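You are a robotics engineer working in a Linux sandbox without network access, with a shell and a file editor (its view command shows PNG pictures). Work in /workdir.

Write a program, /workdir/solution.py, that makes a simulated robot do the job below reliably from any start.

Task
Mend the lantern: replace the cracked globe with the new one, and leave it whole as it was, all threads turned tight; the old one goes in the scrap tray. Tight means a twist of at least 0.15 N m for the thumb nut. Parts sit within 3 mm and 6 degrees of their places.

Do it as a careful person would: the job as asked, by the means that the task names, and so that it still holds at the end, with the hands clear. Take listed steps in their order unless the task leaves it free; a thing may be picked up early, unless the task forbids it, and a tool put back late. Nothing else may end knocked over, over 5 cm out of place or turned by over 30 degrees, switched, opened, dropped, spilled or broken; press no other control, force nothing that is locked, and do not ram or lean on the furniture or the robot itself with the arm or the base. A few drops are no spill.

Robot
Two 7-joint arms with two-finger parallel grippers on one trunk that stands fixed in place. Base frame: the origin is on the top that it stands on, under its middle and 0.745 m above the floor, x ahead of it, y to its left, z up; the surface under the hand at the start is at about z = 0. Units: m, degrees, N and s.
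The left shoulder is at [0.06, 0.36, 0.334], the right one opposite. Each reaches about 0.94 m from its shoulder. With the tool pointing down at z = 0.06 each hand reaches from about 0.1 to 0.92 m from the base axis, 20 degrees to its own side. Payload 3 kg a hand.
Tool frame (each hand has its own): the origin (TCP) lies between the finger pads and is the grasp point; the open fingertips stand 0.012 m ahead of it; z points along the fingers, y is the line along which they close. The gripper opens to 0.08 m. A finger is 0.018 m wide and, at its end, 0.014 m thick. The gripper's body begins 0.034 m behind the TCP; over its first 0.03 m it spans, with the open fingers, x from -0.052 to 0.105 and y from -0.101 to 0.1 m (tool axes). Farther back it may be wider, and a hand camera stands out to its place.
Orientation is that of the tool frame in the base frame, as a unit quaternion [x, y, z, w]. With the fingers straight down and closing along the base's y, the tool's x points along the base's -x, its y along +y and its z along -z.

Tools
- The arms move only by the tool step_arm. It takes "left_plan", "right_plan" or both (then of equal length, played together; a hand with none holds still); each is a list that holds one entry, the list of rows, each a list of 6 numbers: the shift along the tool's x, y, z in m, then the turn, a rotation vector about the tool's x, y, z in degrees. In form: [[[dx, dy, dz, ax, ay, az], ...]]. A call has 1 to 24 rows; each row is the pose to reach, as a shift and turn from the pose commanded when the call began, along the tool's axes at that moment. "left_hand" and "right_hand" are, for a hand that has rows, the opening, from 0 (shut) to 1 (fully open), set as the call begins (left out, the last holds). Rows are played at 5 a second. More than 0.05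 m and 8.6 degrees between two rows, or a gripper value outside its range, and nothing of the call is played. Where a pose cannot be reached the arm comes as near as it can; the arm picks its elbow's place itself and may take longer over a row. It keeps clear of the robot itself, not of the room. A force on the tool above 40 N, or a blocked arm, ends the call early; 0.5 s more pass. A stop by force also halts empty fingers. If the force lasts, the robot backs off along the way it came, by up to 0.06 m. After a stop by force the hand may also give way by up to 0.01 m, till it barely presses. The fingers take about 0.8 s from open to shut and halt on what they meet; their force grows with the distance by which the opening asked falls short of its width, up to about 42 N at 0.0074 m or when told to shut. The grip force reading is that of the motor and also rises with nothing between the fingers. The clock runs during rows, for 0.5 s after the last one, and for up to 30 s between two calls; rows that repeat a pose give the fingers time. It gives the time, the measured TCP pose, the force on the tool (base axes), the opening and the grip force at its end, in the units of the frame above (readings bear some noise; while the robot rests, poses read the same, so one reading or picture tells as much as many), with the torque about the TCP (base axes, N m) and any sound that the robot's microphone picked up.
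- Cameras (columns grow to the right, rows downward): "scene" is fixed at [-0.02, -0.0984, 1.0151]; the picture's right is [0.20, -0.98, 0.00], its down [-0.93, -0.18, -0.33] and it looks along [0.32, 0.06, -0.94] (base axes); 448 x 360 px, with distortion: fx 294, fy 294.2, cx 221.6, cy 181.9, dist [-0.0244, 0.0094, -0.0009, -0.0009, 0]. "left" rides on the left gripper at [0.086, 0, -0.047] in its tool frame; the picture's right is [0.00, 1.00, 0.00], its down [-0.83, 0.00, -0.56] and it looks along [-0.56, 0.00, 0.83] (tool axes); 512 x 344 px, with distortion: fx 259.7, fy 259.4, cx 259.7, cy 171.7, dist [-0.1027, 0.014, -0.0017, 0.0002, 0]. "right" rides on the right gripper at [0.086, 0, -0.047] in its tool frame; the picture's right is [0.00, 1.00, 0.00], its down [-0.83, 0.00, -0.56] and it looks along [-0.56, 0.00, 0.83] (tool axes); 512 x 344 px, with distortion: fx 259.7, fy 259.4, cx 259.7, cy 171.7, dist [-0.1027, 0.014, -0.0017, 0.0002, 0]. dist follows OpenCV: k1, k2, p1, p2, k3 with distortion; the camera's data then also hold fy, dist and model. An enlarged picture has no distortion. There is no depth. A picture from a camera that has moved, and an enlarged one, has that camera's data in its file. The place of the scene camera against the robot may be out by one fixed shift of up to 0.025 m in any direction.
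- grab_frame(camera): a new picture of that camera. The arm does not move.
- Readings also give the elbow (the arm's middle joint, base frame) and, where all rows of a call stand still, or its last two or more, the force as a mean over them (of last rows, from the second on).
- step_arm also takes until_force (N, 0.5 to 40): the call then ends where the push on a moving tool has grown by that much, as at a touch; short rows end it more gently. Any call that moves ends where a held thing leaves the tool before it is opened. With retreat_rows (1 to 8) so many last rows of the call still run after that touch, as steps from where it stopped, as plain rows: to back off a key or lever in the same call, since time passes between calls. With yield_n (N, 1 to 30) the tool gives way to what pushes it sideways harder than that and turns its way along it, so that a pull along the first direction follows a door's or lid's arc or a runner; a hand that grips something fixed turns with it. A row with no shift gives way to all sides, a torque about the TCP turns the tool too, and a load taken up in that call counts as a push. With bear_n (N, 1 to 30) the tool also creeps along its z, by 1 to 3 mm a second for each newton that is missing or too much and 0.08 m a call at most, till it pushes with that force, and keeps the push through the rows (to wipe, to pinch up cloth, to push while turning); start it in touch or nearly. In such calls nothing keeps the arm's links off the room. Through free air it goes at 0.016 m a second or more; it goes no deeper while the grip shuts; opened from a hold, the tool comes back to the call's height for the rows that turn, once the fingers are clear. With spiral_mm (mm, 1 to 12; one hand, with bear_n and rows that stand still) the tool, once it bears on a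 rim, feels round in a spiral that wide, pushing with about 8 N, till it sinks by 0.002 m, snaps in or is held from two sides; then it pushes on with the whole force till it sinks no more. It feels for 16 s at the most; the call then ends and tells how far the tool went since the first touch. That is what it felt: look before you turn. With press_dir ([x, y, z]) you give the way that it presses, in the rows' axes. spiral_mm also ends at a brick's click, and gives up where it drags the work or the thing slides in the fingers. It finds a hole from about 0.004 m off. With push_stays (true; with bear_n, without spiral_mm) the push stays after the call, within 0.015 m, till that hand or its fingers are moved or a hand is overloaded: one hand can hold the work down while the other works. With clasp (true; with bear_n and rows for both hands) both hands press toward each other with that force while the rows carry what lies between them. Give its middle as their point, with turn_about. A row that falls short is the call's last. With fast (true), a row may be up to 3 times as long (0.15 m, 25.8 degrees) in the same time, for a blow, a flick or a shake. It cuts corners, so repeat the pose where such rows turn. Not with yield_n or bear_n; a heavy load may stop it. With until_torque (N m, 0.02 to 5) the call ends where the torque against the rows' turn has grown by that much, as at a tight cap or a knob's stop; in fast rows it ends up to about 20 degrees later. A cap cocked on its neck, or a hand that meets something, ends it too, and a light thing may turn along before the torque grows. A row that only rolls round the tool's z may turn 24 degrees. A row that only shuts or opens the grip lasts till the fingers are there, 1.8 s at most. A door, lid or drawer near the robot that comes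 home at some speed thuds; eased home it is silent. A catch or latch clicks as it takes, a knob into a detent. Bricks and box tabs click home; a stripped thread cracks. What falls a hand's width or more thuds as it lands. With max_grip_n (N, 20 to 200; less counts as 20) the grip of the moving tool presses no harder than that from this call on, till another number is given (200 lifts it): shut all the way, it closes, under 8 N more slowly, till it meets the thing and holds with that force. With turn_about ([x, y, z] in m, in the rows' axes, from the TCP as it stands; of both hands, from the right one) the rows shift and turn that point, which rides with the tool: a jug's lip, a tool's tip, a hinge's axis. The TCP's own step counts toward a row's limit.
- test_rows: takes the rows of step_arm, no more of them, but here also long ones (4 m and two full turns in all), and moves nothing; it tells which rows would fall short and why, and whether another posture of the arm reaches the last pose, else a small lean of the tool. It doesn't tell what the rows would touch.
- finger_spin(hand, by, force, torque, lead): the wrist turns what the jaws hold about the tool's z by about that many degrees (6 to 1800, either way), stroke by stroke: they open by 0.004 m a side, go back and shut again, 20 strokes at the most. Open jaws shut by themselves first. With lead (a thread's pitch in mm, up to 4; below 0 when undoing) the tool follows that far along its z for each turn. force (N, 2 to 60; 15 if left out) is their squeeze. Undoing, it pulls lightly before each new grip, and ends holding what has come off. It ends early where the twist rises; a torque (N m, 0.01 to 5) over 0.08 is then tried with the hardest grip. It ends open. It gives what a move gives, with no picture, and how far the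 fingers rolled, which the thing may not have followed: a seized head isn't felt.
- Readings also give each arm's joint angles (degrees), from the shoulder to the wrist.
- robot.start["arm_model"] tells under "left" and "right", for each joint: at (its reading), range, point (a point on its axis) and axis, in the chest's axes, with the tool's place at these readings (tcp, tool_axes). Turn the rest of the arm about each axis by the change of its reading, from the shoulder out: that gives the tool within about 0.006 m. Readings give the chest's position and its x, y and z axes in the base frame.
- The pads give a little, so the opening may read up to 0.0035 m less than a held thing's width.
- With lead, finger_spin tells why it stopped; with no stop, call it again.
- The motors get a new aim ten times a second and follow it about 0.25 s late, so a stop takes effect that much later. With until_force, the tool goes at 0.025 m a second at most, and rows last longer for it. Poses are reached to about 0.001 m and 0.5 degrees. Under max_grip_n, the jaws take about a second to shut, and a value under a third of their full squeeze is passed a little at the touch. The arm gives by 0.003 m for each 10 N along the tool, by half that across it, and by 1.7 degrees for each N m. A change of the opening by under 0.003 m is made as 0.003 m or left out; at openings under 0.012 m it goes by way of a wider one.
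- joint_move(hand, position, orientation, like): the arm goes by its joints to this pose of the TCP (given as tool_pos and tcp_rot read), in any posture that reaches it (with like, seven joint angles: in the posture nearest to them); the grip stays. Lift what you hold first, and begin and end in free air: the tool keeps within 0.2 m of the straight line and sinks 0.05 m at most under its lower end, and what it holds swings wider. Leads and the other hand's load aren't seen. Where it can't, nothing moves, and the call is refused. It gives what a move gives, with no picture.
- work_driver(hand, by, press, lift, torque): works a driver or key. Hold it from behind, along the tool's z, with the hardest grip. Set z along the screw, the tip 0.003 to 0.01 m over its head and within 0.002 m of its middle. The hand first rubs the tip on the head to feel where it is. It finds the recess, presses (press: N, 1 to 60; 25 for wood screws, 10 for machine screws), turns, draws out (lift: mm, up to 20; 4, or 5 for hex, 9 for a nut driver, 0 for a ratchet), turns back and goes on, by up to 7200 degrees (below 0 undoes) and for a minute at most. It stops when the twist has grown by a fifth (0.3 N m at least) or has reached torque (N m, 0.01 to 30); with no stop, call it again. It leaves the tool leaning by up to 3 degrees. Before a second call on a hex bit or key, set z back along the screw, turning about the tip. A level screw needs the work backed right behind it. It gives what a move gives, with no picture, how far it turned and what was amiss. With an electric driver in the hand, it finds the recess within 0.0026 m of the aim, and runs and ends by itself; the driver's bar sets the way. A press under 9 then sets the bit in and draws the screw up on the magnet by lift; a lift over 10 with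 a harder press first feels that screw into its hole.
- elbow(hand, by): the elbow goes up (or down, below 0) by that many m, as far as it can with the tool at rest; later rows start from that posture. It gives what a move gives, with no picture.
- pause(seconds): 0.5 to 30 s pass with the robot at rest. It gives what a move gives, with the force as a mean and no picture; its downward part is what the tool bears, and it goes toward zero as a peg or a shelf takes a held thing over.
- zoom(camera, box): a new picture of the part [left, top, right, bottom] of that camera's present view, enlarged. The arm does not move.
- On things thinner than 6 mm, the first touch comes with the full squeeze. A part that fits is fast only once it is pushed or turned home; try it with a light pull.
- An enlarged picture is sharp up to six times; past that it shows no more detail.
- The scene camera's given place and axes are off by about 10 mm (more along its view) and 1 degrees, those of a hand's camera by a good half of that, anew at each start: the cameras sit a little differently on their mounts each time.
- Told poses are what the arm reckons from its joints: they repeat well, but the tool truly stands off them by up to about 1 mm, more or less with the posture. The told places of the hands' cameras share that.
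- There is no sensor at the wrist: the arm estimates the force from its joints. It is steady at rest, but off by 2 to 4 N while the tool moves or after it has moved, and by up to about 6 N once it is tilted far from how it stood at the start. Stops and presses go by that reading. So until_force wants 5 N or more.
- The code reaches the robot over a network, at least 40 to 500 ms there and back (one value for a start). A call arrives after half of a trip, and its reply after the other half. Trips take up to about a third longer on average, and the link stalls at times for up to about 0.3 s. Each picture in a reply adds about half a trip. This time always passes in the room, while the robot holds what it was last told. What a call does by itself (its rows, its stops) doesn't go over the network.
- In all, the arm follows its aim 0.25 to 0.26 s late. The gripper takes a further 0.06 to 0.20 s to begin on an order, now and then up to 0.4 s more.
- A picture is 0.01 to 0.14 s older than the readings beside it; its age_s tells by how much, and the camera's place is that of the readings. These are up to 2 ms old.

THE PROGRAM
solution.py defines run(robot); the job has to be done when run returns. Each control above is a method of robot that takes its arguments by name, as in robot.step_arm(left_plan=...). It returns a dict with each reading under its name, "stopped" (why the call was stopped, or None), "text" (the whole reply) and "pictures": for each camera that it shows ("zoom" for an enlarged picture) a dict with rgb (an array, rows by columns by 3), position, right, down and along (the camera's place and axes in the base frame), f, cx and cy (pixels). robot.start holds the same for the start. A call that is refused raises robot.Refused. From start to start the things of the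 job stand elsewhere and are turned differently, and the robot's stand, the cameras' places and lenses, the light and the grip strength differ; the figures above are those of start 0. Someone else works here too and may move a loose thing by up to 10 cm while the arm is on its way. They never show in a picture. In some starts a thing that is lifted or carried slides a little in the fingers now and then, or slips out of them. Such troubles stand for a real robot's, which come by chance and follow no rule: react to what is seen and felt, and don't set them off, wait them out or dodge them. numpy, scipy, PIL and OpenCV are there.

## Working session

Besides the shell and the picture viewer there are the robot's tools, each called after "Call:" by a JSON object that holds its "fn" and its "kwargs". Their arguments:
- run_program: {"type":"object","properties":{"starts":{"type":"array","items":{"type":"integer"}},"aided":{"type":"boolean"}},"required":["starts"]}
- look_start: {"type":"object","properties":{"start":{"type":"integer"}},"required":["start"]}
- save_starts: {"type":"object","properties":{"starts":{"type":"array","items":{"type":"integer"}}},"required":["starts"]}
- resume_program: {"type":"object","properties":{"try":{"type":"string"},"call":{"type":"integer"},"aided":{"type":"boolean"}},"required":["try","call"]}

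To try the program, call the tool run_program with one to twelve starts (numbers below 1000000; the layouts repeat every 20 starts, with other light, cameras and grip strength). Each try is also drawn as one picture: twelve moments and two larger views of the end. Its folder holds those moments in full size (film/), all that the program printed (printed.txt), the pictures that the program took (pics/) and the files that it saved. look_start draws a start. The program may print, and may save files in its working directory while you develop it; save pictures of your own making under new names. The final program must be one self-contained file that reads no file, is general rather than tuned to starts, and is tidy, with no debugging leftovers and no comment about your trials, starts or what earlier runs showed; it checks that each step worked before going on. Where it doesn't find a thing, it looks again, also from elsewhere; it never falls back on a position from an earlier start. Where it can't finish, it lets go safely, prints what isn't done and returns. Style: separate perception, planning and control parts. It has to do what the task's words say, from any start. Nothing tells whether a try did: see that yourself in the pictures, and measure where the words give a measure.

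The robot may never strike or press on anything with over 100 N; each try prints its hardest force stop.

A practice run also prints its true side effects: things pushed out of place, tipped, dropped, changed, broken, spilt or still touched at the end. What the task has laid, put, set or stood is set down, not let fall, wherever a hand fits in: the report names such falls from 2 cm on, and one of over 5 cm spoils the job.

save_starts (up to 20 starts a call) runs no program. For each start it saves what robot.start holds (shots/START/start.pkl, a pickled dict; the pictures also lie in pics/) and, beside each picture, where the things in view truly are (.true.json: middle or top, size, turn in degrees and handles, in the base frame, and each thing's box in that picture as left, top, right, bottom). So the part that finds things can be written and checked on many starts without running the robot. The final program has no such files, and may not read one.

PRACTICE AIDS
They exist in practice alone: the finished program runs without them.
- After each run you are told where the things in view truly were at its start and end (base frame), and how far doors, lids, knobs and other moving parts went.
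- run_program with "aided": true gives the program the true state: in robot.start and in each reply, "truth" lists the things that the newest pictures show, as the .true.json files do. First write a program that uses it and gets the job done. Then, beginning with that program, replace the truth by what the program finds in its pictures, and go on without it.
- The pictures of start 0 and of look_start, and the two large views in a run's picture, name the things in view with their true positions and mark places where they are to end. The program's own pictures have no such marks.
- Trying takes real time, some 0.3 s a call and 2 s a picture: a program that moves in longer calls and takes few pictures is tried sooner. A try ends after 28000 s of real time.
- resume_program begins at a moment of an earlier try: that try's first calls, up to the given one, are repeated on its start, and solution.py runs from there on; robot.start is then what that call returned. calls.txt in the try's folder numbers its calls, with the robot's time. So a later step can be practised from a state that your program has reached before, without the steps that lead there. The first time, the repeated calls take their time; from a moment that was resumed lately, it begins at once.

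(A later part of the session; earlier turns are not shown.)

View /workdir/my/a.png

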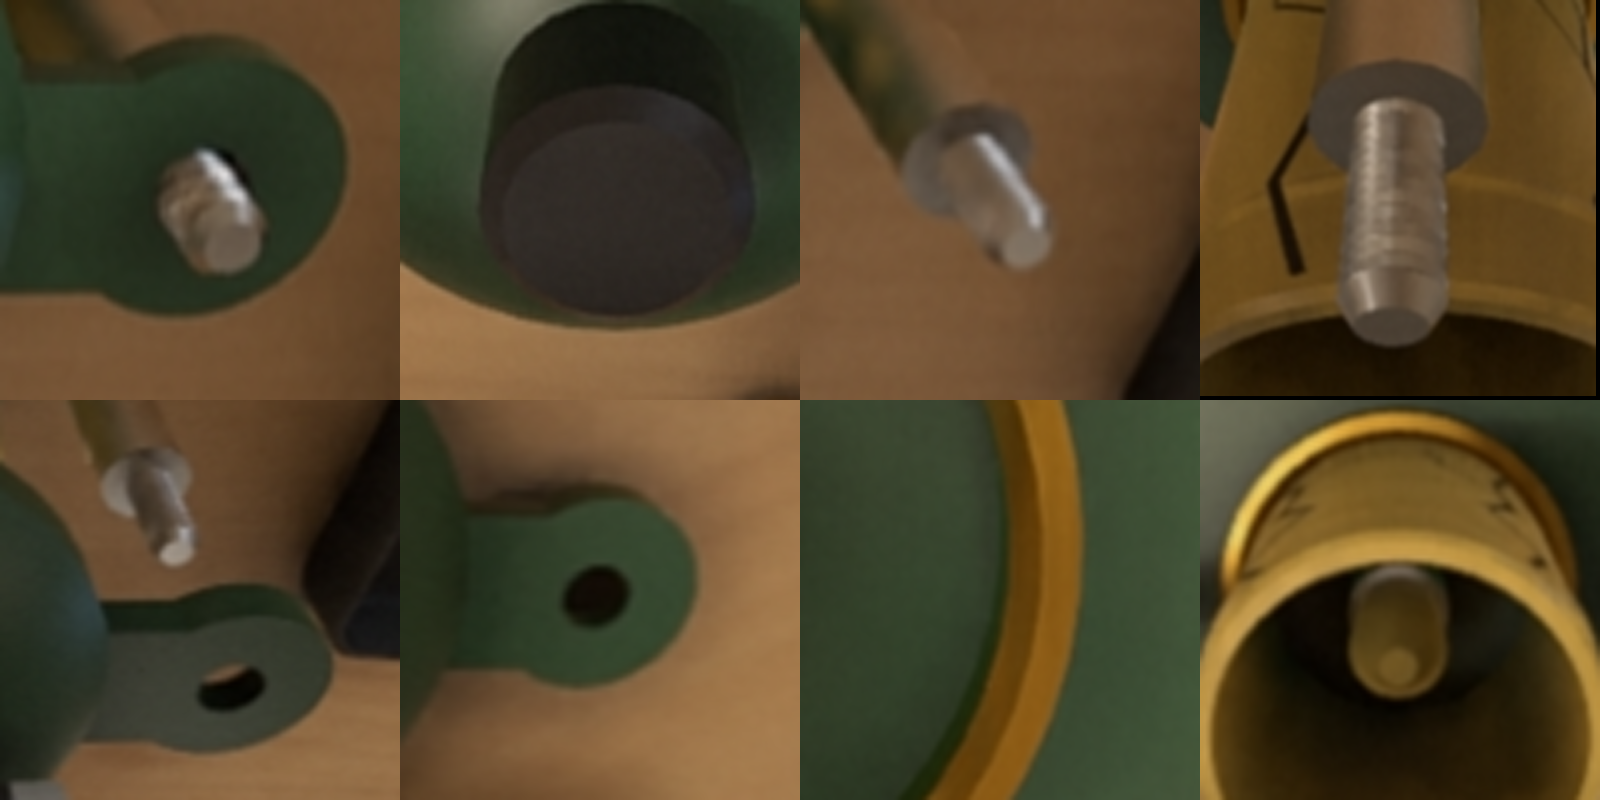

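```bash
cd /workdir && ls -la . src dev runs && wc -l src/*.py
```

```text
.:
total 108
drwxr-xr-x 10 agent agent  4096 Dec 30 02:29 .
drwxr-xr-x 22 root  root   4096 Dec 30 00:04 ..
drwxr-xr-x  2 agent agent  4096 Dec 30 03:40 __pycache__
-rwxr-xr-x  1 agent agent   169 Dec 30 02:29 build.sh
drwxr-xr-x  2 agent agent  4096 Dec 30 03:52 dev
-rw-r--r--  1 agent agent   614 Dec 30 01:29 mont.py
-rw-r--r--  1 agent agent   508 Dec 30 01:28 montage.py
drwxr-xr-x  2 agent agent  4096 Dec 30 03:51 my
drwxr-xr-x  2 agent agent  4096 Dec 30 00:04 pics
drwxr-xr-x 35 agent agent  4096 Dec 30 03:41 runs
drwxr-xr-x 22 agent agent  4096 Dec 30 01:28 shots
-rw-r--r--  1 agent agent 49696 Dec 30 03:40 solution.py
drwxr-xr-x  2 agent agent  4096 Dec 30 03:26 src
drwxr-xr-x  3 agent agent  4096 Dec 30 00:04 start0

dev:
total 88
drwxr-xr-x  2 agent agent 4096 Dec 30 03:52 .
drwxr-xr-x 10 agent agent 4096 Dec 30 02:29 ..
-rw-r--r--  1 agent agent 3249 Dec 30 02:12 base.py
-rw-r--r--  1 agent agent 2092 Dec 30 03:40 debug.py
-rw-r--r--  1 agent agent 1863 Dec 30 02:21 e1.py
-rw-r--r--  1 agent agent 2575 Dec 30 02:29 e2.py
-rw-r--r--  1 agent agent 2563 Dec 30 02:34 e3.py
-rw-r--r--  1 agent agent 2246 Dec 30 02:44 e4.py
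-rw-r--r--  1 agent agent 1492 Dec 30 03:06 e5.py
-rw-r--r--  1 agent agent 1669 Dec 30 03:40 e6.py
-rw-r--r--  1 agent agent 2505 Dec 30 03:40 e7.py
-rw-r--r--  1 agent agent 1375 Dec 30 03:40 embed.py
-rw-r--r--  1 agent agent 1738 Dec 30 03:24 lib.py
-rw-r--r--  1 agent agent 2539 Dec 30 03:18 p1.py
-rw-r--r--  1 agent agent  499 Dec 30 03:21 s1.py
-rw-r--r--  1 agent agent 5898 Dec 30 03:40 state.py
-rw-r--r--  1 agent agent 1513 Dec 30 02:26 t1.py
-rw-r--r--  1 agent agent 2816 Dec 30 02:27 t2.py
-rw-r--r--  1 agent agent  755 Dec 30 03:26 t3.py
-rw-r--r--  1 agent agent 2076 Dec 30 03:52 t4.py
-rw-r--r--  1 agent agent 3667 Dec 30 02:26 vis0.py

runs:
total 140
drwxr-xr-x 35 agent agent 4096 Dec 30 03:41 .
drwxr-xr-x 10 agent agent 4096 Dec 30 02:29 ..
drwxr-xr-x  4 agent agent 4096 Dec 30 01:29 002_start10
drwxr-xr-x  4 agent agent 4096 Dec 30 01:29 002_start9
drwxr-xr-x  4 agent agent 4096 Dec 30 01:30 003_start9
drwxr-xr-x  4 agent agent 4096 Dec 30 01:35 004_start9
drwxr-xr-x  4 agent agent 4096 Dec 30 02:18 005_start9
drwxr-xr-x  4 agent agent 4096 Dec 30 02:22 006_start0
drwxr-xr-x  4 agent agent 4096 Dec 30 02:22 006_start1
drwxr-xr-x  4 agent agent 4096 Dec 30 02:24 006_start4
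drwxr-xr-x  4 agent agent 4096 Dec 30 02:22 006_start9
drwxr-xr-x  4 agent agent 4096 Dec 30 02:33 007_start9
drwxr-xr-x  4 agent agent 4096 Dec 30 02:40 008_start9
drwxr-xr-x  4 agent agent 4096 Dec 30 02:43 009_start9
drwxr-xr-x  4 agent agent 4096 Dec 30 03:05 010_start9
drwxr-xr-x  4 agent agent 4096 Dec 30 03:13 011_start9
drwxr-xr-x  4 agent agent 4096 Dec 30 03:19 012_start0
drwxr-xr-x  4 agent agent 4096 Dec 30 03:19 012_start1
drwxr-xr-x  4 agent agent 4096 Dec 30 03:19 012_start4
drwxr-xr-x  4 agent agent 4096 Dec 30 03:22 013_start100
drwxr-xr-x  4 agent agent 4096 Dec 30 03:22 013_start101
drwxr-xr-x  4 agent agent 4096 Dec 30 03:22 013_start102
drwxr-xr-x  4 agent agent 4096 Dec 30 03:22 013_start103
drwxr-xr-x  4 agent agent 4096 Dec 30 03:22 013_start104
drwxr-xr-x  4 agent agent 4096 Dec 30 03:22 013_start105
drwxr-xr-x  4 agent agent 4096 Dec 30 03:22 013_start106
drwxr-xr-x  4 agent agent 4096 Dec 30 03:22 013_start107
drwxr-xr-x  4 agent agent 4096 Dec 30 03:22 013_start108
drwxr-xr-x  4 agent agent 4096 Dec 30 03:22 013_start109
drwxr-xr-x  4 agent agent 4096 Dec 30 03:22 013_start110
drwxr-xr-x  4 agent agent 4096 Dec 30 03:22 013_start111
drwxr-xr-x  4 agent agent 4096 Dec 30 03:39 014_start101
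drwxr-xr-x  4 agent agent 4096 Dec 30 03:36 014_start104
drwxr-xr-x  4 agent agent 4096 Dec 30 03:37 014_start109
drwxr-xr-x  4 agent agent 4096 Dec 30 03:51 015_start109

src:
total 56
drwxr-xr-x  2 agent agent  4096 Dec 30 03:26 .
drwxr-xr-x 10 agent agent  4096 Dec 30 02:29 ..
-rw-r--r--  1 agent agent  2049 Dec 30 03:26 00_head.py
-rw-r--r--  1 agent agent 10788 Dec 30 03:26 10_view.py
-rw-r--r--  1 agent agent  7530 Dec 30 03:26 15_find.py
-rw-r--r--  1 agent agent  3021 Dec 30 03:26 20_plan.py
-rw-r--r--  1 agent agent  8696 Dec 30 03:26 30_arm.py
-rw-r--r--  1 agent agent  7117 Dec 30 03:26 40_job.py
   66 src/00_head.py
  208 src/10_view.py
  133 src/15_find.py
   71 src/20_plan.py
  167 src/30_arm.py
  146 src/40_job.py
  791 total
```

```bash
cd /workdir && cat src/00_head.py src/10_view.py
```

```text
"""Change the globe of a lantern with two arms and their hand cameras.

Parts: measures of the things, perception, planning, control, and the job itself.
Lengths are in metres and angles in degrees, in the robot's base frame.
"""
import itertools
import math

import cv2
import numpy as np
from scipy import ndimage
from scipy.optimize import least_squares
from scipy.spatial.transform import Rotation

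# ======================================================================================
# Measures of the things
# ======================================================================================

POST_OFFSET = 0.048         # from the lantern's axis to each post
NUT_RADIUS, NUT_BORE, NUT_HEIGHT = 0.01253, 0.00326, 0.014
NUT_TOP = 0.146             # top of a tight nut
THREAD_PITCH, THREAD_LENGTH = 0.001, 0.006
TANK_RADIUS = 0.06
KNOB_TOP = 0.163
GLOBE_RADIUS, GLOBE_BORE, GLOBE_HEIGHT = 0.028, 0.025, 0.075
SCRAP_SIZE, SCRAP_RIM = np.array([0.17, 0.15]), 0.03

# A finger as blocks between cross sections: (tool z, half width, span outward from the pad).
FINGER_PARTS = [[(0.013, 0.010, (-0.0005, 0.011)), (-0.009, 0.011, (-0.0005, 0.017))],
                [(-0.007, 0.011, (0.003, 0.017)), (-0.034, 0.012, (0.008, 0.028))]]

UP = np.array([0.0, 0.0, 1.0])


class Trouble(Exception):
    """A step did not work."""


def at(xy, z):
    return np.array([xy[0], xy[1], z], float)


def heading(angle):
    return np.array([math.cos(math.radians(angle)), math.sin(math.radians(angle))])


def bearing(vector):
    return math.degrees(math.atan2(vector[1], vector[0]))


def length(vector):
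    return float(np.linalg.norm(vector))


def wrap(angle, period=360.0):
    return (angle + period / 2) % period - period / 2


def rotation(vector):
    return Rotation.from_rotvec(vector, degrees=True).as_matrix()


def tool_axes(yaw, pitch=0.0):
    """Fingers down. At yaw 0 the camera rides on the -x side; pitch swings the fingers to that side."""
    return rotation([0, 0, yaw]) @ np.diag([-1.0, 1.0, -1.0]) @ rotation([0, pitch, 0])


# ======================================================================================
# Perception
# ======================================================================================

class View:
    """One picture with the place of its camera, which rides on a tool (the carrier) whose fingers are gap apart."""

    def __init__(self, picture, carrier, mount, gap):
        self.rgb = np.asarray(picture["rgb"], np.float32)
        self.height, self.width = self.rgb.shape[:2]
        self.focal = np.array([picture["f"], picture.get("fy", picture["f"])], float)
        self.middle = np.array([picture["cx"], picture["cy"]], float)
        self.dist = np.array(picture.get("dist", np.zeros(5)), float)
        self.carrier = carrier
        self.place(mount)
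        self.clear = np.ones((self.height, self.width), np.uint8)
        for side in (-1, 1):
            for part in FINGER_PARTS:
                corners = [[x * half, side * (gap / 2 + y), z] for z, half, ys in part for x in (-1, 1) for y in ys]
                outline = self.project(carrier[0] + np.array(corners) @ carrier[1].T)
                cv2.fillConvexPoly(self.clear, cv2.convexHull(outline.round().astype(np.int32)), 0)

    def place(self, mount):
        position, axes = self.carrier
        self.origin, self.axes = position + axes @ mount[0], axes @ mount[1]

    def project(self, points):
        local = (np.asarray(points) - self.origin) @ self.axes
        flat = np.clip(local[..., :2] / np.maximum(local[..., 2:], 1e-3), -1.7, 1.7)
        x, y = flat[..., 0], flat[..., 1]
        k1, k2, p1, p2, k3 = self.dist
        r2 = x * x + y * y
        gain = 1 + r2 * (k1 + r2 * (k2 + r2 * k3))
        bent = np.stack([x * gain + 2 * p1 * x * y + p2 * (r2 + 2 * x * x),
                         y * gain + p1 * (r2 + 2 * y * y) + 2 * p2 * x * y], -1)
        return self.middle + self.focal * bent

    def rays(self, pixels):
        """Unit rays through pixels, in the camera's axes."""
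        flat = (np.asarray(pixels, float).reshape(-1, 2) - self.middle) / self.focal
        if len(flat) and self.dist.any():
            flat = cv2.undistortPoints(flat[:, None], np.eye(3), self.dist)[:, 0]
        rays = np.c_[flat, np.ones(len(flat))]
        return rays / np.linalg.norm(rays, axis=1, keepdims=True)

    def holds(self, pixels, margin=2):
        u, v = pixels[..., 0], pixels[..., 1]
        inside = (u > margin) & (u < self.width - 1 - margin) & (v > margin) & (v < self.height - 1 - margin)
        return inside & (self.clear[np.where(inside, v, 0).astype(int), np.where(inside, u, 0).astype(int)] > 0)

    def sample(self, pixels, image=None):
        pixels = pixels.astype(np.float32)
        return cv2.remap(self.rgb if image is None else image, pixels[..., 0], pixels[..., 1],
                         cv2.INTER_LINEAR, borderMode=cv2.BORDER_REPLICATE)

    def pixel_size(self, point):
        return float((point - self.origin) @ self.axes[:, 2] / self.focal[0])


class Plan:
    """A view redrawn as from straight above, true to scale for all that lies at height z."""

    def __init__(self, view, xy, z, reach, cell):
        steps = np.arange(-round(reach / cell), round(reach / cell) + 1) * cell
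        self.cell = cell
        self.points = np.stack(np.broadcast_arrays(xy[0] + steps[None, :], xy[1] + steps[:, None], z), -1)
        pixels = view.project(self.points)
        blur = 0.4 * cell / max(view.pixel_size(at(xy, z)), 1e-5)
        self.rgb = view.sample(pixels, cv2.GaussianBlur(view.rgb, (0, 0), min(blur, 6)) if blur > 0.6 else None)
        self.seen = view.holds(pixels)
        logs = cv2.GaussianBlur(np.log(self.rgb + 12), (0, 0), 0.9)
        gx, gy = cv2.Sobel(logs, cv2.CV_32F, 1, 0) / 8, cv2.Sobel(logs, cv2.CV_32F, 0, 1) / 8
        weight = cv2.erode(self.seen.astype(np.uint8), np.ones((5, 5), np.uint8))
        weight = weight / ((gx * gx + gy * gy).sum(-1) + 0.0015)
        self.edges = ((gx * gx - gy * gy).sum(-1) * weight, (2 * gx * gy).sum(-1) * weight)

    def ring_score(self, radius):
        """For each cell, how well edges follow a circle round it: about 0.8 for a whole clean one."""
        radius = radius / self.cell
        y, x = np.mgrid[-int(radius + 3):int(radius + 3) + 1, -int(radius + 3):int(radius + 3) + 1].astype(np.float32)
        distance = np.hypot(x, y) + 1e-6
        kernel = np.exp(-0.5 * ((distance - radius) / 0.7) ** 2)
        kernel /= kernel.sum() * distance ** 2
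        return (cv2.filter2D(self.edges[0], -1, kernel * (x * x - y * y), borderType=cv2.BORDER_CONSTANT)
                + cv2.filter2D(self.edges[1], -1, kernel * 2 * x * y, borderType=cv2.BORDER_CONSTANT))

    def peaks(self, score, count=1, apart=0.01):
        """The best places of a score map, as (score, point)."""
        size = 2 * int(apart / self.cell / 2) + 1
        rows, columns = np.nonzero(score >= ndimage.maximum_filter(score, max(size, 3)))
        order = np.argsort(-score[rows, columns])[:count]
        return [(float(score[rows[i], columns[i]]), self.points[rows[i], columns[i]].copy()) for i in order]


def circle(centre, radius, normal=UP, count=96):
    across = np.cross(normal, [1.0, 0.0, 0.0] if abs(normal[0]) < 0.9 else [0.0, 1.0, 0.0])
    across /= length(across)
    angles = np.arange(count)[:, None] * 2 * np.pi / count
    return centre + radius * (np.cos(angles) * across + np.sin(angles) * np.cross(normal, across))


def edge_rays(view, curve, span, use=None):
    """Rays to the strongest edge within span pixels of each point of a closed curve."""
    pixels = view.project(curve)
    tangent = np.roll(pixels, -1, 0) - np.roll(pixels, 1, 0)
    normal = tangent[:, ::-1] * [1, -1] / (np.linalg.norm(tangent, axis=1, keepdims=True) + 1e-9)
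    steps = np.arange(-span - 1.5, span + 1.51, 0.25)
    profile = view.sample(pixels[:, None] + normal[:, None] * steps[None, :, None], cv2.GaussianBlur(view.rgb, (0, 0), 0.7))
    slope = 4 * np.linalg.norm(ndimage.gaussian_filter1d(profile, 2.0, axis=1, order=1, mode="nearest"), axis=-1)
    slope, steps = slope[:, 6:-6], steps[6:-6]
    best = slope.argmax(1)
    index, inner = np.arange(len(pixels)), np.clip(best, 1, len(steps) - 2)
    before, peak, after = slope[index, inner - 1], slope[index, inner], slope[index, inner + 1]
    shift = steps[inner] + 0.125 * (before - after) / np.minimum(before - 2 * peak + after, -1e-6)
    good = (best == inner) & (peak > 1.5) & view.holds(pixels, span + 1)
    if use is not None:
        good &= use
    return view.rays((pixels + normal * shift[:, None])[good])


def ring_errors(view, rays, centre, radius, normal=UP):
    """By how many pixels each ray misses a circle."""
    rays = rays @ view.axes.T
    distance = (centre - view.origin) @ normal / (rays @ normal)
    radial = view.origin + rays * distance[:, None] - centre
    size = np.linalg.norm(radial, axis=1) + 1e-9
    radial /= size[:, None]
    across = np.cross(rays, np.cross(normal, radial))
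    squash = np.abs((across * radial).sum(1)) / (np.linalg.norm(across, axis=1) + 1e-9)
    return (size - radius) * squash * view.focal[0] / np.abs(distance)


class Sighting:
    """Rings with a common middle, fitted to the edges in one view."""

    def __init__(self, view, centre, radii, spans=(5, 3, 1.5), free_height=True):
        self.view, self.radii, self.centre, self.support = view, radii, np.array(centre, float), 0.0
        counts = [max(32, int(120 * radius / max(radii))) for radius in radii]
        free = 3 if free_height else 2
        for span in spans:
            self.rays = [edge_rays(view, circle(self.centre, r, count=n), span) for r, n in zip(radii, counts)]
            if sum(map(len, self.rays)) < 20:
                return
            fit = least_squares(lambda p: self.errors(np.r_[p, self.centre[free:]]), self.centre[:free],
                                loss="cauchy", f_scale=0.2 * span, x_scale=1e-3, max_nfev=25)
            self.centre[:free] = fit.x
        self.support = float(np.sum(np.abs(self.errors(self.centre)) < 0.7) / sum(counts))

    @property
    def good(self):
        return self.support > 0.55

    def errors(self, centre):
        return np.concatenate([ring_errors(self.view, rays, centre, r) for rays, r in zip(self.rays, self.radii)])


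def sight_rings(view, guess, radii, reach, slack=0.0, cell=0.0005, free_height=True):
    """Finds rings near a guess; their distance from the camera may be out by slack."""
    plan = Plan(view, guess, guess[2], reach + 1.3 * max(radii), cell)
    near = np.linalg.norm(plan.points - guess, axis=-1) <= reach
    step = 0.8 * cell / max(radii)
    count = round(slack / length(guess - view.origin) / step)
    found = []
    for scale in 1 + step * np.arange(-count, count + 1):
        score, point = plan.peaks(near * sum(plan.ring_score(scale * r) for r in radii) / len(radii))[0]
        found.append((score, view.origin + (point - view.origin) / scale))
    return Sighting(view, max(found, key=lambda item: item[0])[1], radii, free_height=free_height)


class Mount:
    """How a hand camera truly sits on its tool, fitted to sightings of things that stand still."""

    SPREAD = np.array([0.006, 0.006, 0.01, 0.6, 0.6, 0.6])

    def __init__(self, position, axes):
        self.told, self.error, self.records = (position, axes), np.zeros(6), []

    def pose(self, error=None):
        error = self.error if error is None else error
        position, axes = self.told
        return position + axes @ error[:3], axes @ rotation(error[3:])

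    def learn(self, marks):
        """marks: for each thing, its height and its sightings. Returns the things' places and the worst misfit."""
        marks = self.records + marks

        def misses(p):
            pose, result = self.pose(p[:6]), []
            for index, (z, sightings) in enumerate(marks):
                centre = at(p[6 + 2 * index:], z)
                for sighting in sightings:
                    sighting.view.place(pose)
                    errors = sighting.errors(centre) * sighting.view.pixel_size(centre) / 0.00015
                    result.append(errors)
            return result

        start = np.concatenate([self.error] + [sightings[-1].centre[:2] for _, sightings in marks])
        scale = np.r_[self.SPREAD, np.full(2 * len(marks), 0.005)]
        for softness in (20.0, 2.0):
            def cost(p):
                errors = np.concatenate(misses(p))
                return np.r_[softness * np.arcsinh(errors / softness) / 5, p[:6] / self.SPREAD]
            start = least_squares(cost, start, x_scale=scale, max_nfev=20).x
        misfit = 0.00015 * max(float(np.median(np.abs(errors))) for errors in misses(start))
        self.error = start[:6]
        return start[6:].reshape(-1, 2)[len(self.records):], misfit
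```

```bash
cd /workdir && cat src/15_find.py src/20_plan.py
```

```text
def ramp(values, zero, one):
    return np.clip((values - zero) / (one - zero), 0, 1)


def table_colour(views):
    """The colour of the table's wood, which fills most of what a camera sees near the robot."""
    plans = [Plan(view, view.origin, 0.0, 0.2, 0.005) for view in views]
    logs = np.log(np.concatenate([plan.rgb[plan.seen] for plan in plans]) + 6)
    warmth = logs[:, 0] - logs[:, 2]
    return np.median(logs[warmth > np.median(warmth)], 0)


def materials(rgb, wood):
    """For each pixel, from 0 to 1, how much it looks like each material. Colours count against the wood's."""
    logs = np.log(cv2.GaussianBlur(rgb, (0, 0), 0.8) + 6) - wood.astype(np.float32)
    warm, green, light = logs[..., 0] - logs[..., 2], logs[..., 1] - logs[..., 0], logs.mean(-1)
    paint = ramp(green, 0.27, 0.38)
    black = ramp(light, -0.55, -0.8) * ramp(warm, -0.15, -0.3) * (1 - paint)
    return {"paint": paint, "black": black, "brass": ramp(warm, 0.25, 0.5),
            "white": ramp(warm, -0.22, -0.32) * (1 - paint) * (1 - black),
            "floor": ramp(warm, -0.34, -0.26) * ramp(warm, 0.3, 0.2) * ramp(light, -0.95, -0.75) * (1 - paint)}


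class Survey:
    """What several views from above show of the table, on one grid."""

    CELL = 0.004

    def __init__(self, views, wood):
        self.views, self.materials = views, [materials(view.rgb, wood) for view in views]
        self.grid = np.stack(np.meshgrid(np.arange(-0.05, 0.7, self.CELL), np.arange(-0.72, 0.72, self.CELL)), -1)

    def layers(self, material, z):
        """For each view: the material that lies behind each cell at height z, and whether the cell is in view."""
        points = np.dstack([self.grid, np.full(self.grid.shape[:2], z)])
        for view, found in zip(self.views, self.materials):
            pixels = view.project(points)
            seen = view.holds(pixels).astype(np.float32)
            yield view.sample(pixels, found[material]) * seen, seen

    def share(self, material, z, outer, inner=0.0):
        """The material's share of a disc or ring round each cell, as a mean over the views."""
        steps = np.arange(-round(outer / self.CELL), round(outer / self.CELL) + 1) * self.CELL
        distance = np.hypot(steps[:, None], steps[None, :])
        kernel = ((distance <= outer) & (distance >= inner)).astype(np.float32)
        amount, seen = map(sum, zip(*self.layers(material, z)))
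        return cv2.filter2D(amount, -1, kernel) / np.maximum(cv2.filter2D(seen, -1, kernel), kernel.sum())

    def best(self, score, least, apart=0.06, count=3):
        rows, columns = np.nonzero((score >= ndimage.maximum_filter(score, int(2 * apart / self.CELL))) & (score > least))
        order = np.argsort(-score[rows, columns])[:count]
        debug_scores(score[rows, columns][order])  # DEBUG
        return [self.grid[rows[i], columns[i]] for i in order]

    def nearest(self, xy):
        return min(self.views, key=lambda view: length(view.origin[:2] - xy))

    def lanterns(self):
        """Likely places of the lantern, the best first: a green disc with bare table round it."""
        return self.best(self.share("paint", 0.04, TANK_RADIUS) * self.share("floor", 0.04, 0.095, 0.07), 0.1)

    def white_globes(self):
        """Likely places of an upright white globe: a white column with a round rim on top."""
        white = np.minimum(self.share("white", 0.07, GLOBE_RADIUS), self.share("white", 0.035, GLOBE_RADIUS))
        found = []
        for xy in self.best(white * self.share("floor", 0.05, 0.06, 0.042), 0.1, count=6):
            top = at(xy, GLOBE_HEIGHT)
            plan = Plan(self.nearest(xy), xy, GLOBE_HEIGHT, 0.055, 0.001)
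            rim = [np.minimum(plan.ring_score(k * GLOBE_RADIUS), plan.ring_score(k * GLOBE_BORE)) for k in (0.96, 1, 1.04)]
            found += plan.peaks(np.max(rim, 0) * (np.linalg.norm(plan.points - top, axis=-1) < 0.02))
        return [point[:2] for score, point in sorted(found, key=lambda item: -item[0]) if score > 0.6]

    def scrap_tray(self):
        """The black tray's middle and the bearing of its long side, or None."""
        amount, seen = map(sum, zip(*self.layers("black", SCRAP_RIM * 0.7)))
        black = (amount > 0.5 * np.maximum(seen, 1)).astype(np.uint8)
        black = cv2.morphologyEx(black, cv2.MORPH_OPEN, np.ones((3, 3), np.uint8))
        found = []
        for outline in cv2.findContours(black, cv2.RETR_EXTERNAL, cv2.CHAIN_APPROX_SIMPLE)[0]:
            middle, sides, angle = cv2.minAreaRect(outline)
            misfit = np.abs(np.sort(sides)[::-1] * self.CELL - SCRAP_SIZE).max()
            if misfit < 0.03 and cv2.contourArea(cv2.convexHull(outline)) > 0.75 * sides[0] * sides[1]:
                found.append((misfit, self.grid[0, 0] + self.CELL * np.array(middle), angle + 90 * (sides[1] > sides[0])))
        return min(found, key=lambda item: item[0])[1:] if found else None

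    def room(self, z):
        """For each cell, how far the nearest thing is that may reach up to height z."""
        free = np.max([amount for amount, _ in self.layers("floor", z)], 0) > 0.5
        return self.CELL * ndimage.distance_transform_edt(ndimage.binary_closing(free, iterations=1))

    def even_room(self):
        """For each cell, how far the bare and even surface reaches round it."""
        points = np.dstack([self.grid, np.zeros(self.grid.shape[:2])])
        even, nearness = np.zeros(points.shape[:2], bool), np.full(points.shape[:2], np.inf)
        for view, found in zip(self.views, self.materials):
            pixels, distance = view.project(points), np.linalg.norm(points - view.origin, axis=-1)
            better = view.holds(pixels) & (distance < nearness)
            bare = (view.sample(pixels, unevenness(view)) < 1) & (view.sample(pixels, found["floor"]) > 0.5)
            even[better], nearness[better] = bare[better], distance[better]
        return self.CELL * ndimage.distance_transform_edt(even)

    def read(self, image, xy):
        """A map's values at places on the table."""
        cells = np.round((np.asarray(xy) - self.grid[0, 0]) / self.CELL).astype(int)
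        return image[np.clip(cells[..., 1], 0, image.shape[0] - 1), np.clip(cells[..., 0], 0, image.shape[1] - 1)]


def unevenness(view):
    """Above 1 at the edges of things on the table, below 1 for wood grain and soft shadows."""
    millimetre = 0.001 / view.pixel_size(view.origin + view.axes[:, 2] * view.origin[2])
    light = np.log(view.rgb.mean(-1) + 6)
    return np.abs(cv2.GaussianBlur(light, (0, 0), 2.7 * millimetre) - cv2.GaussianBlur(light, (0, 0), 8 * millimetre)) / 0.04


def find_nut_pair(view, xy):
    """Sightings of the two nuts of a closed lantern that stands near xy, or None."""
    plan = Plan(view, xy, NUT_TOP, 0.095, 0.0006)
    scales = (0.9, 0.95, 1.0, 1.05, 1.1)
    score = np.max([plan.ring_score(k * NUT_RADIUS) + 0.5 * plan.ring_score(k * NUT_BORE) for k in scales], 0)
    peaks = plan.peaks(score, count=12, apart=0.012)
    pairs = [(one[0] + other[0], one[1], other[1]) for one, other in itertools.combinations(peaks, 2)
             if abs(length(one[1] - other[1]) - 2 * POST_OFFSET) < 0.012
             and length((one[1] + other[1])[:2] / 2 - xy) < 0.035]
    if not pairs:
        return None
    nuts = [sight_nut(view, point, 0.004, 0.025) for point in max(pairs, key=lambda pair: pair[0])[1:]]
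    return nuts if all(nut.good for nut in nuts) else None


def sight_nut(view, guess, reach, slack=0.0):
    return sight_rings(view, guess, (NUT_RADIUS, NUT_BORE), reach, slack)


# ======================================================================================
# Planning
# ======================================================================================

NEAR_REACH, FAR_REACH = 0.29, 0.84      # from an arm's shoulder, with the fingers down
WRIST_RANGE = (-205.0, 115.0)
HAND_OUTLINE = np.array([[x, y] for x in (-0.05, 0, 0.04) for y in (-0.1, -0.05, 0, 0.05, 0.1)]
                        + [[x, y] for x in (0.08, 0.12) for y in (-0.04, 0, 0.04)])


class Lantern:
    """Where the lantern's two posts stand."""

    def __init__(self, posts):
        self.posts = np.array(posts, float)[:, :2]

    @property
    def centre(self):
        return self.posts.mean(0)

    @property
    def line(self):
        return bearing(self.posts[0] - self.posts[1])


def reach_margin(arm, places):
    """How far inside the arm's reach the worst of the places lies."""
    distances = [length(np.asarray(xy)[:2] - arm.shoulder) for xy in places]
    return min(min(distances) - NEAR_REACH, FAR_REACH - max(distances))


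def wrist_angle(arm, xy, yaw):
    return arm.side * (yaw - arm.azimuth(xy))


def usable_yaws(arm, xy, yaw=0.0, period=30.0, swing=0.0):
    """The yaws, a period apart, that the wrist can take at xy with swing to spare, the easiest first."""
    low, high = WRIST_RANGE
    yaws = yaw + period * np.arange(-round(720 / period), round(720 / period) + 1)
    yaws = [one for one in yaws if low + swing < wrist_angle(arm, xy, one) < high - swing]
    return sorted(yaws, key=lambda one: abs(wrist_angle(arm, xy, one) - (low + high) / 2))


def viewpoint(point, yaw, above, back=0.03):
    """A TCP position above a point, set back so that the fingers do not hide it."""
    return point + UP * above - back * tool_axes(yaw)[:, 0]


def half_stroke(nut_top):
    """How far to either side fingers on a nut can swing before they meet the hood's dome."""
    return float(np.clip(33 + 3500 * (nut_top - NUT_TOP), 33, 48))


def resting_spots(arm, survey, near, radius, taken):
    """Bare places (xy, yaw) where the hand can set a thing down, the best first. taken: circles (xy, radius) to avoid."""
    even, room = survey.even_room(), survey.room(0.045)
    spots = []
    for xy in survey.grid[::4, ::4].reshape(-1, 2):
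        margin = reach_margin(arm, [xy])
        if (length(xy - near) > 0.45 or margin < 0.02 or survey.read(even, xy) < radius
                or any(length(xy - other) < radius + size for other, size in taken)):
            continue
        for yaw in usable_yaws(arm, xy, swing=30):
            clearance = survey.read(room, xy + HAND_OUTLINE @ tool_axes(yaw)[:2, :2].T).min()
            cost = (length(xy - near) + 4 * max(0.05 - clearance, 0) + 2 * max(0.07 - margin, 0)
                    + 2 * max(radius + 0.02 - survey.read(even, xy), 0) + abs(wrist_angle(arm, xy, yaw) + 45) / 1500)
            if clearance > 0.015:
                spots.append((cost, xy, yaw))
    return [spot[1:] for spot in sorted(spots, key=lambda spot: spot[0])]
```

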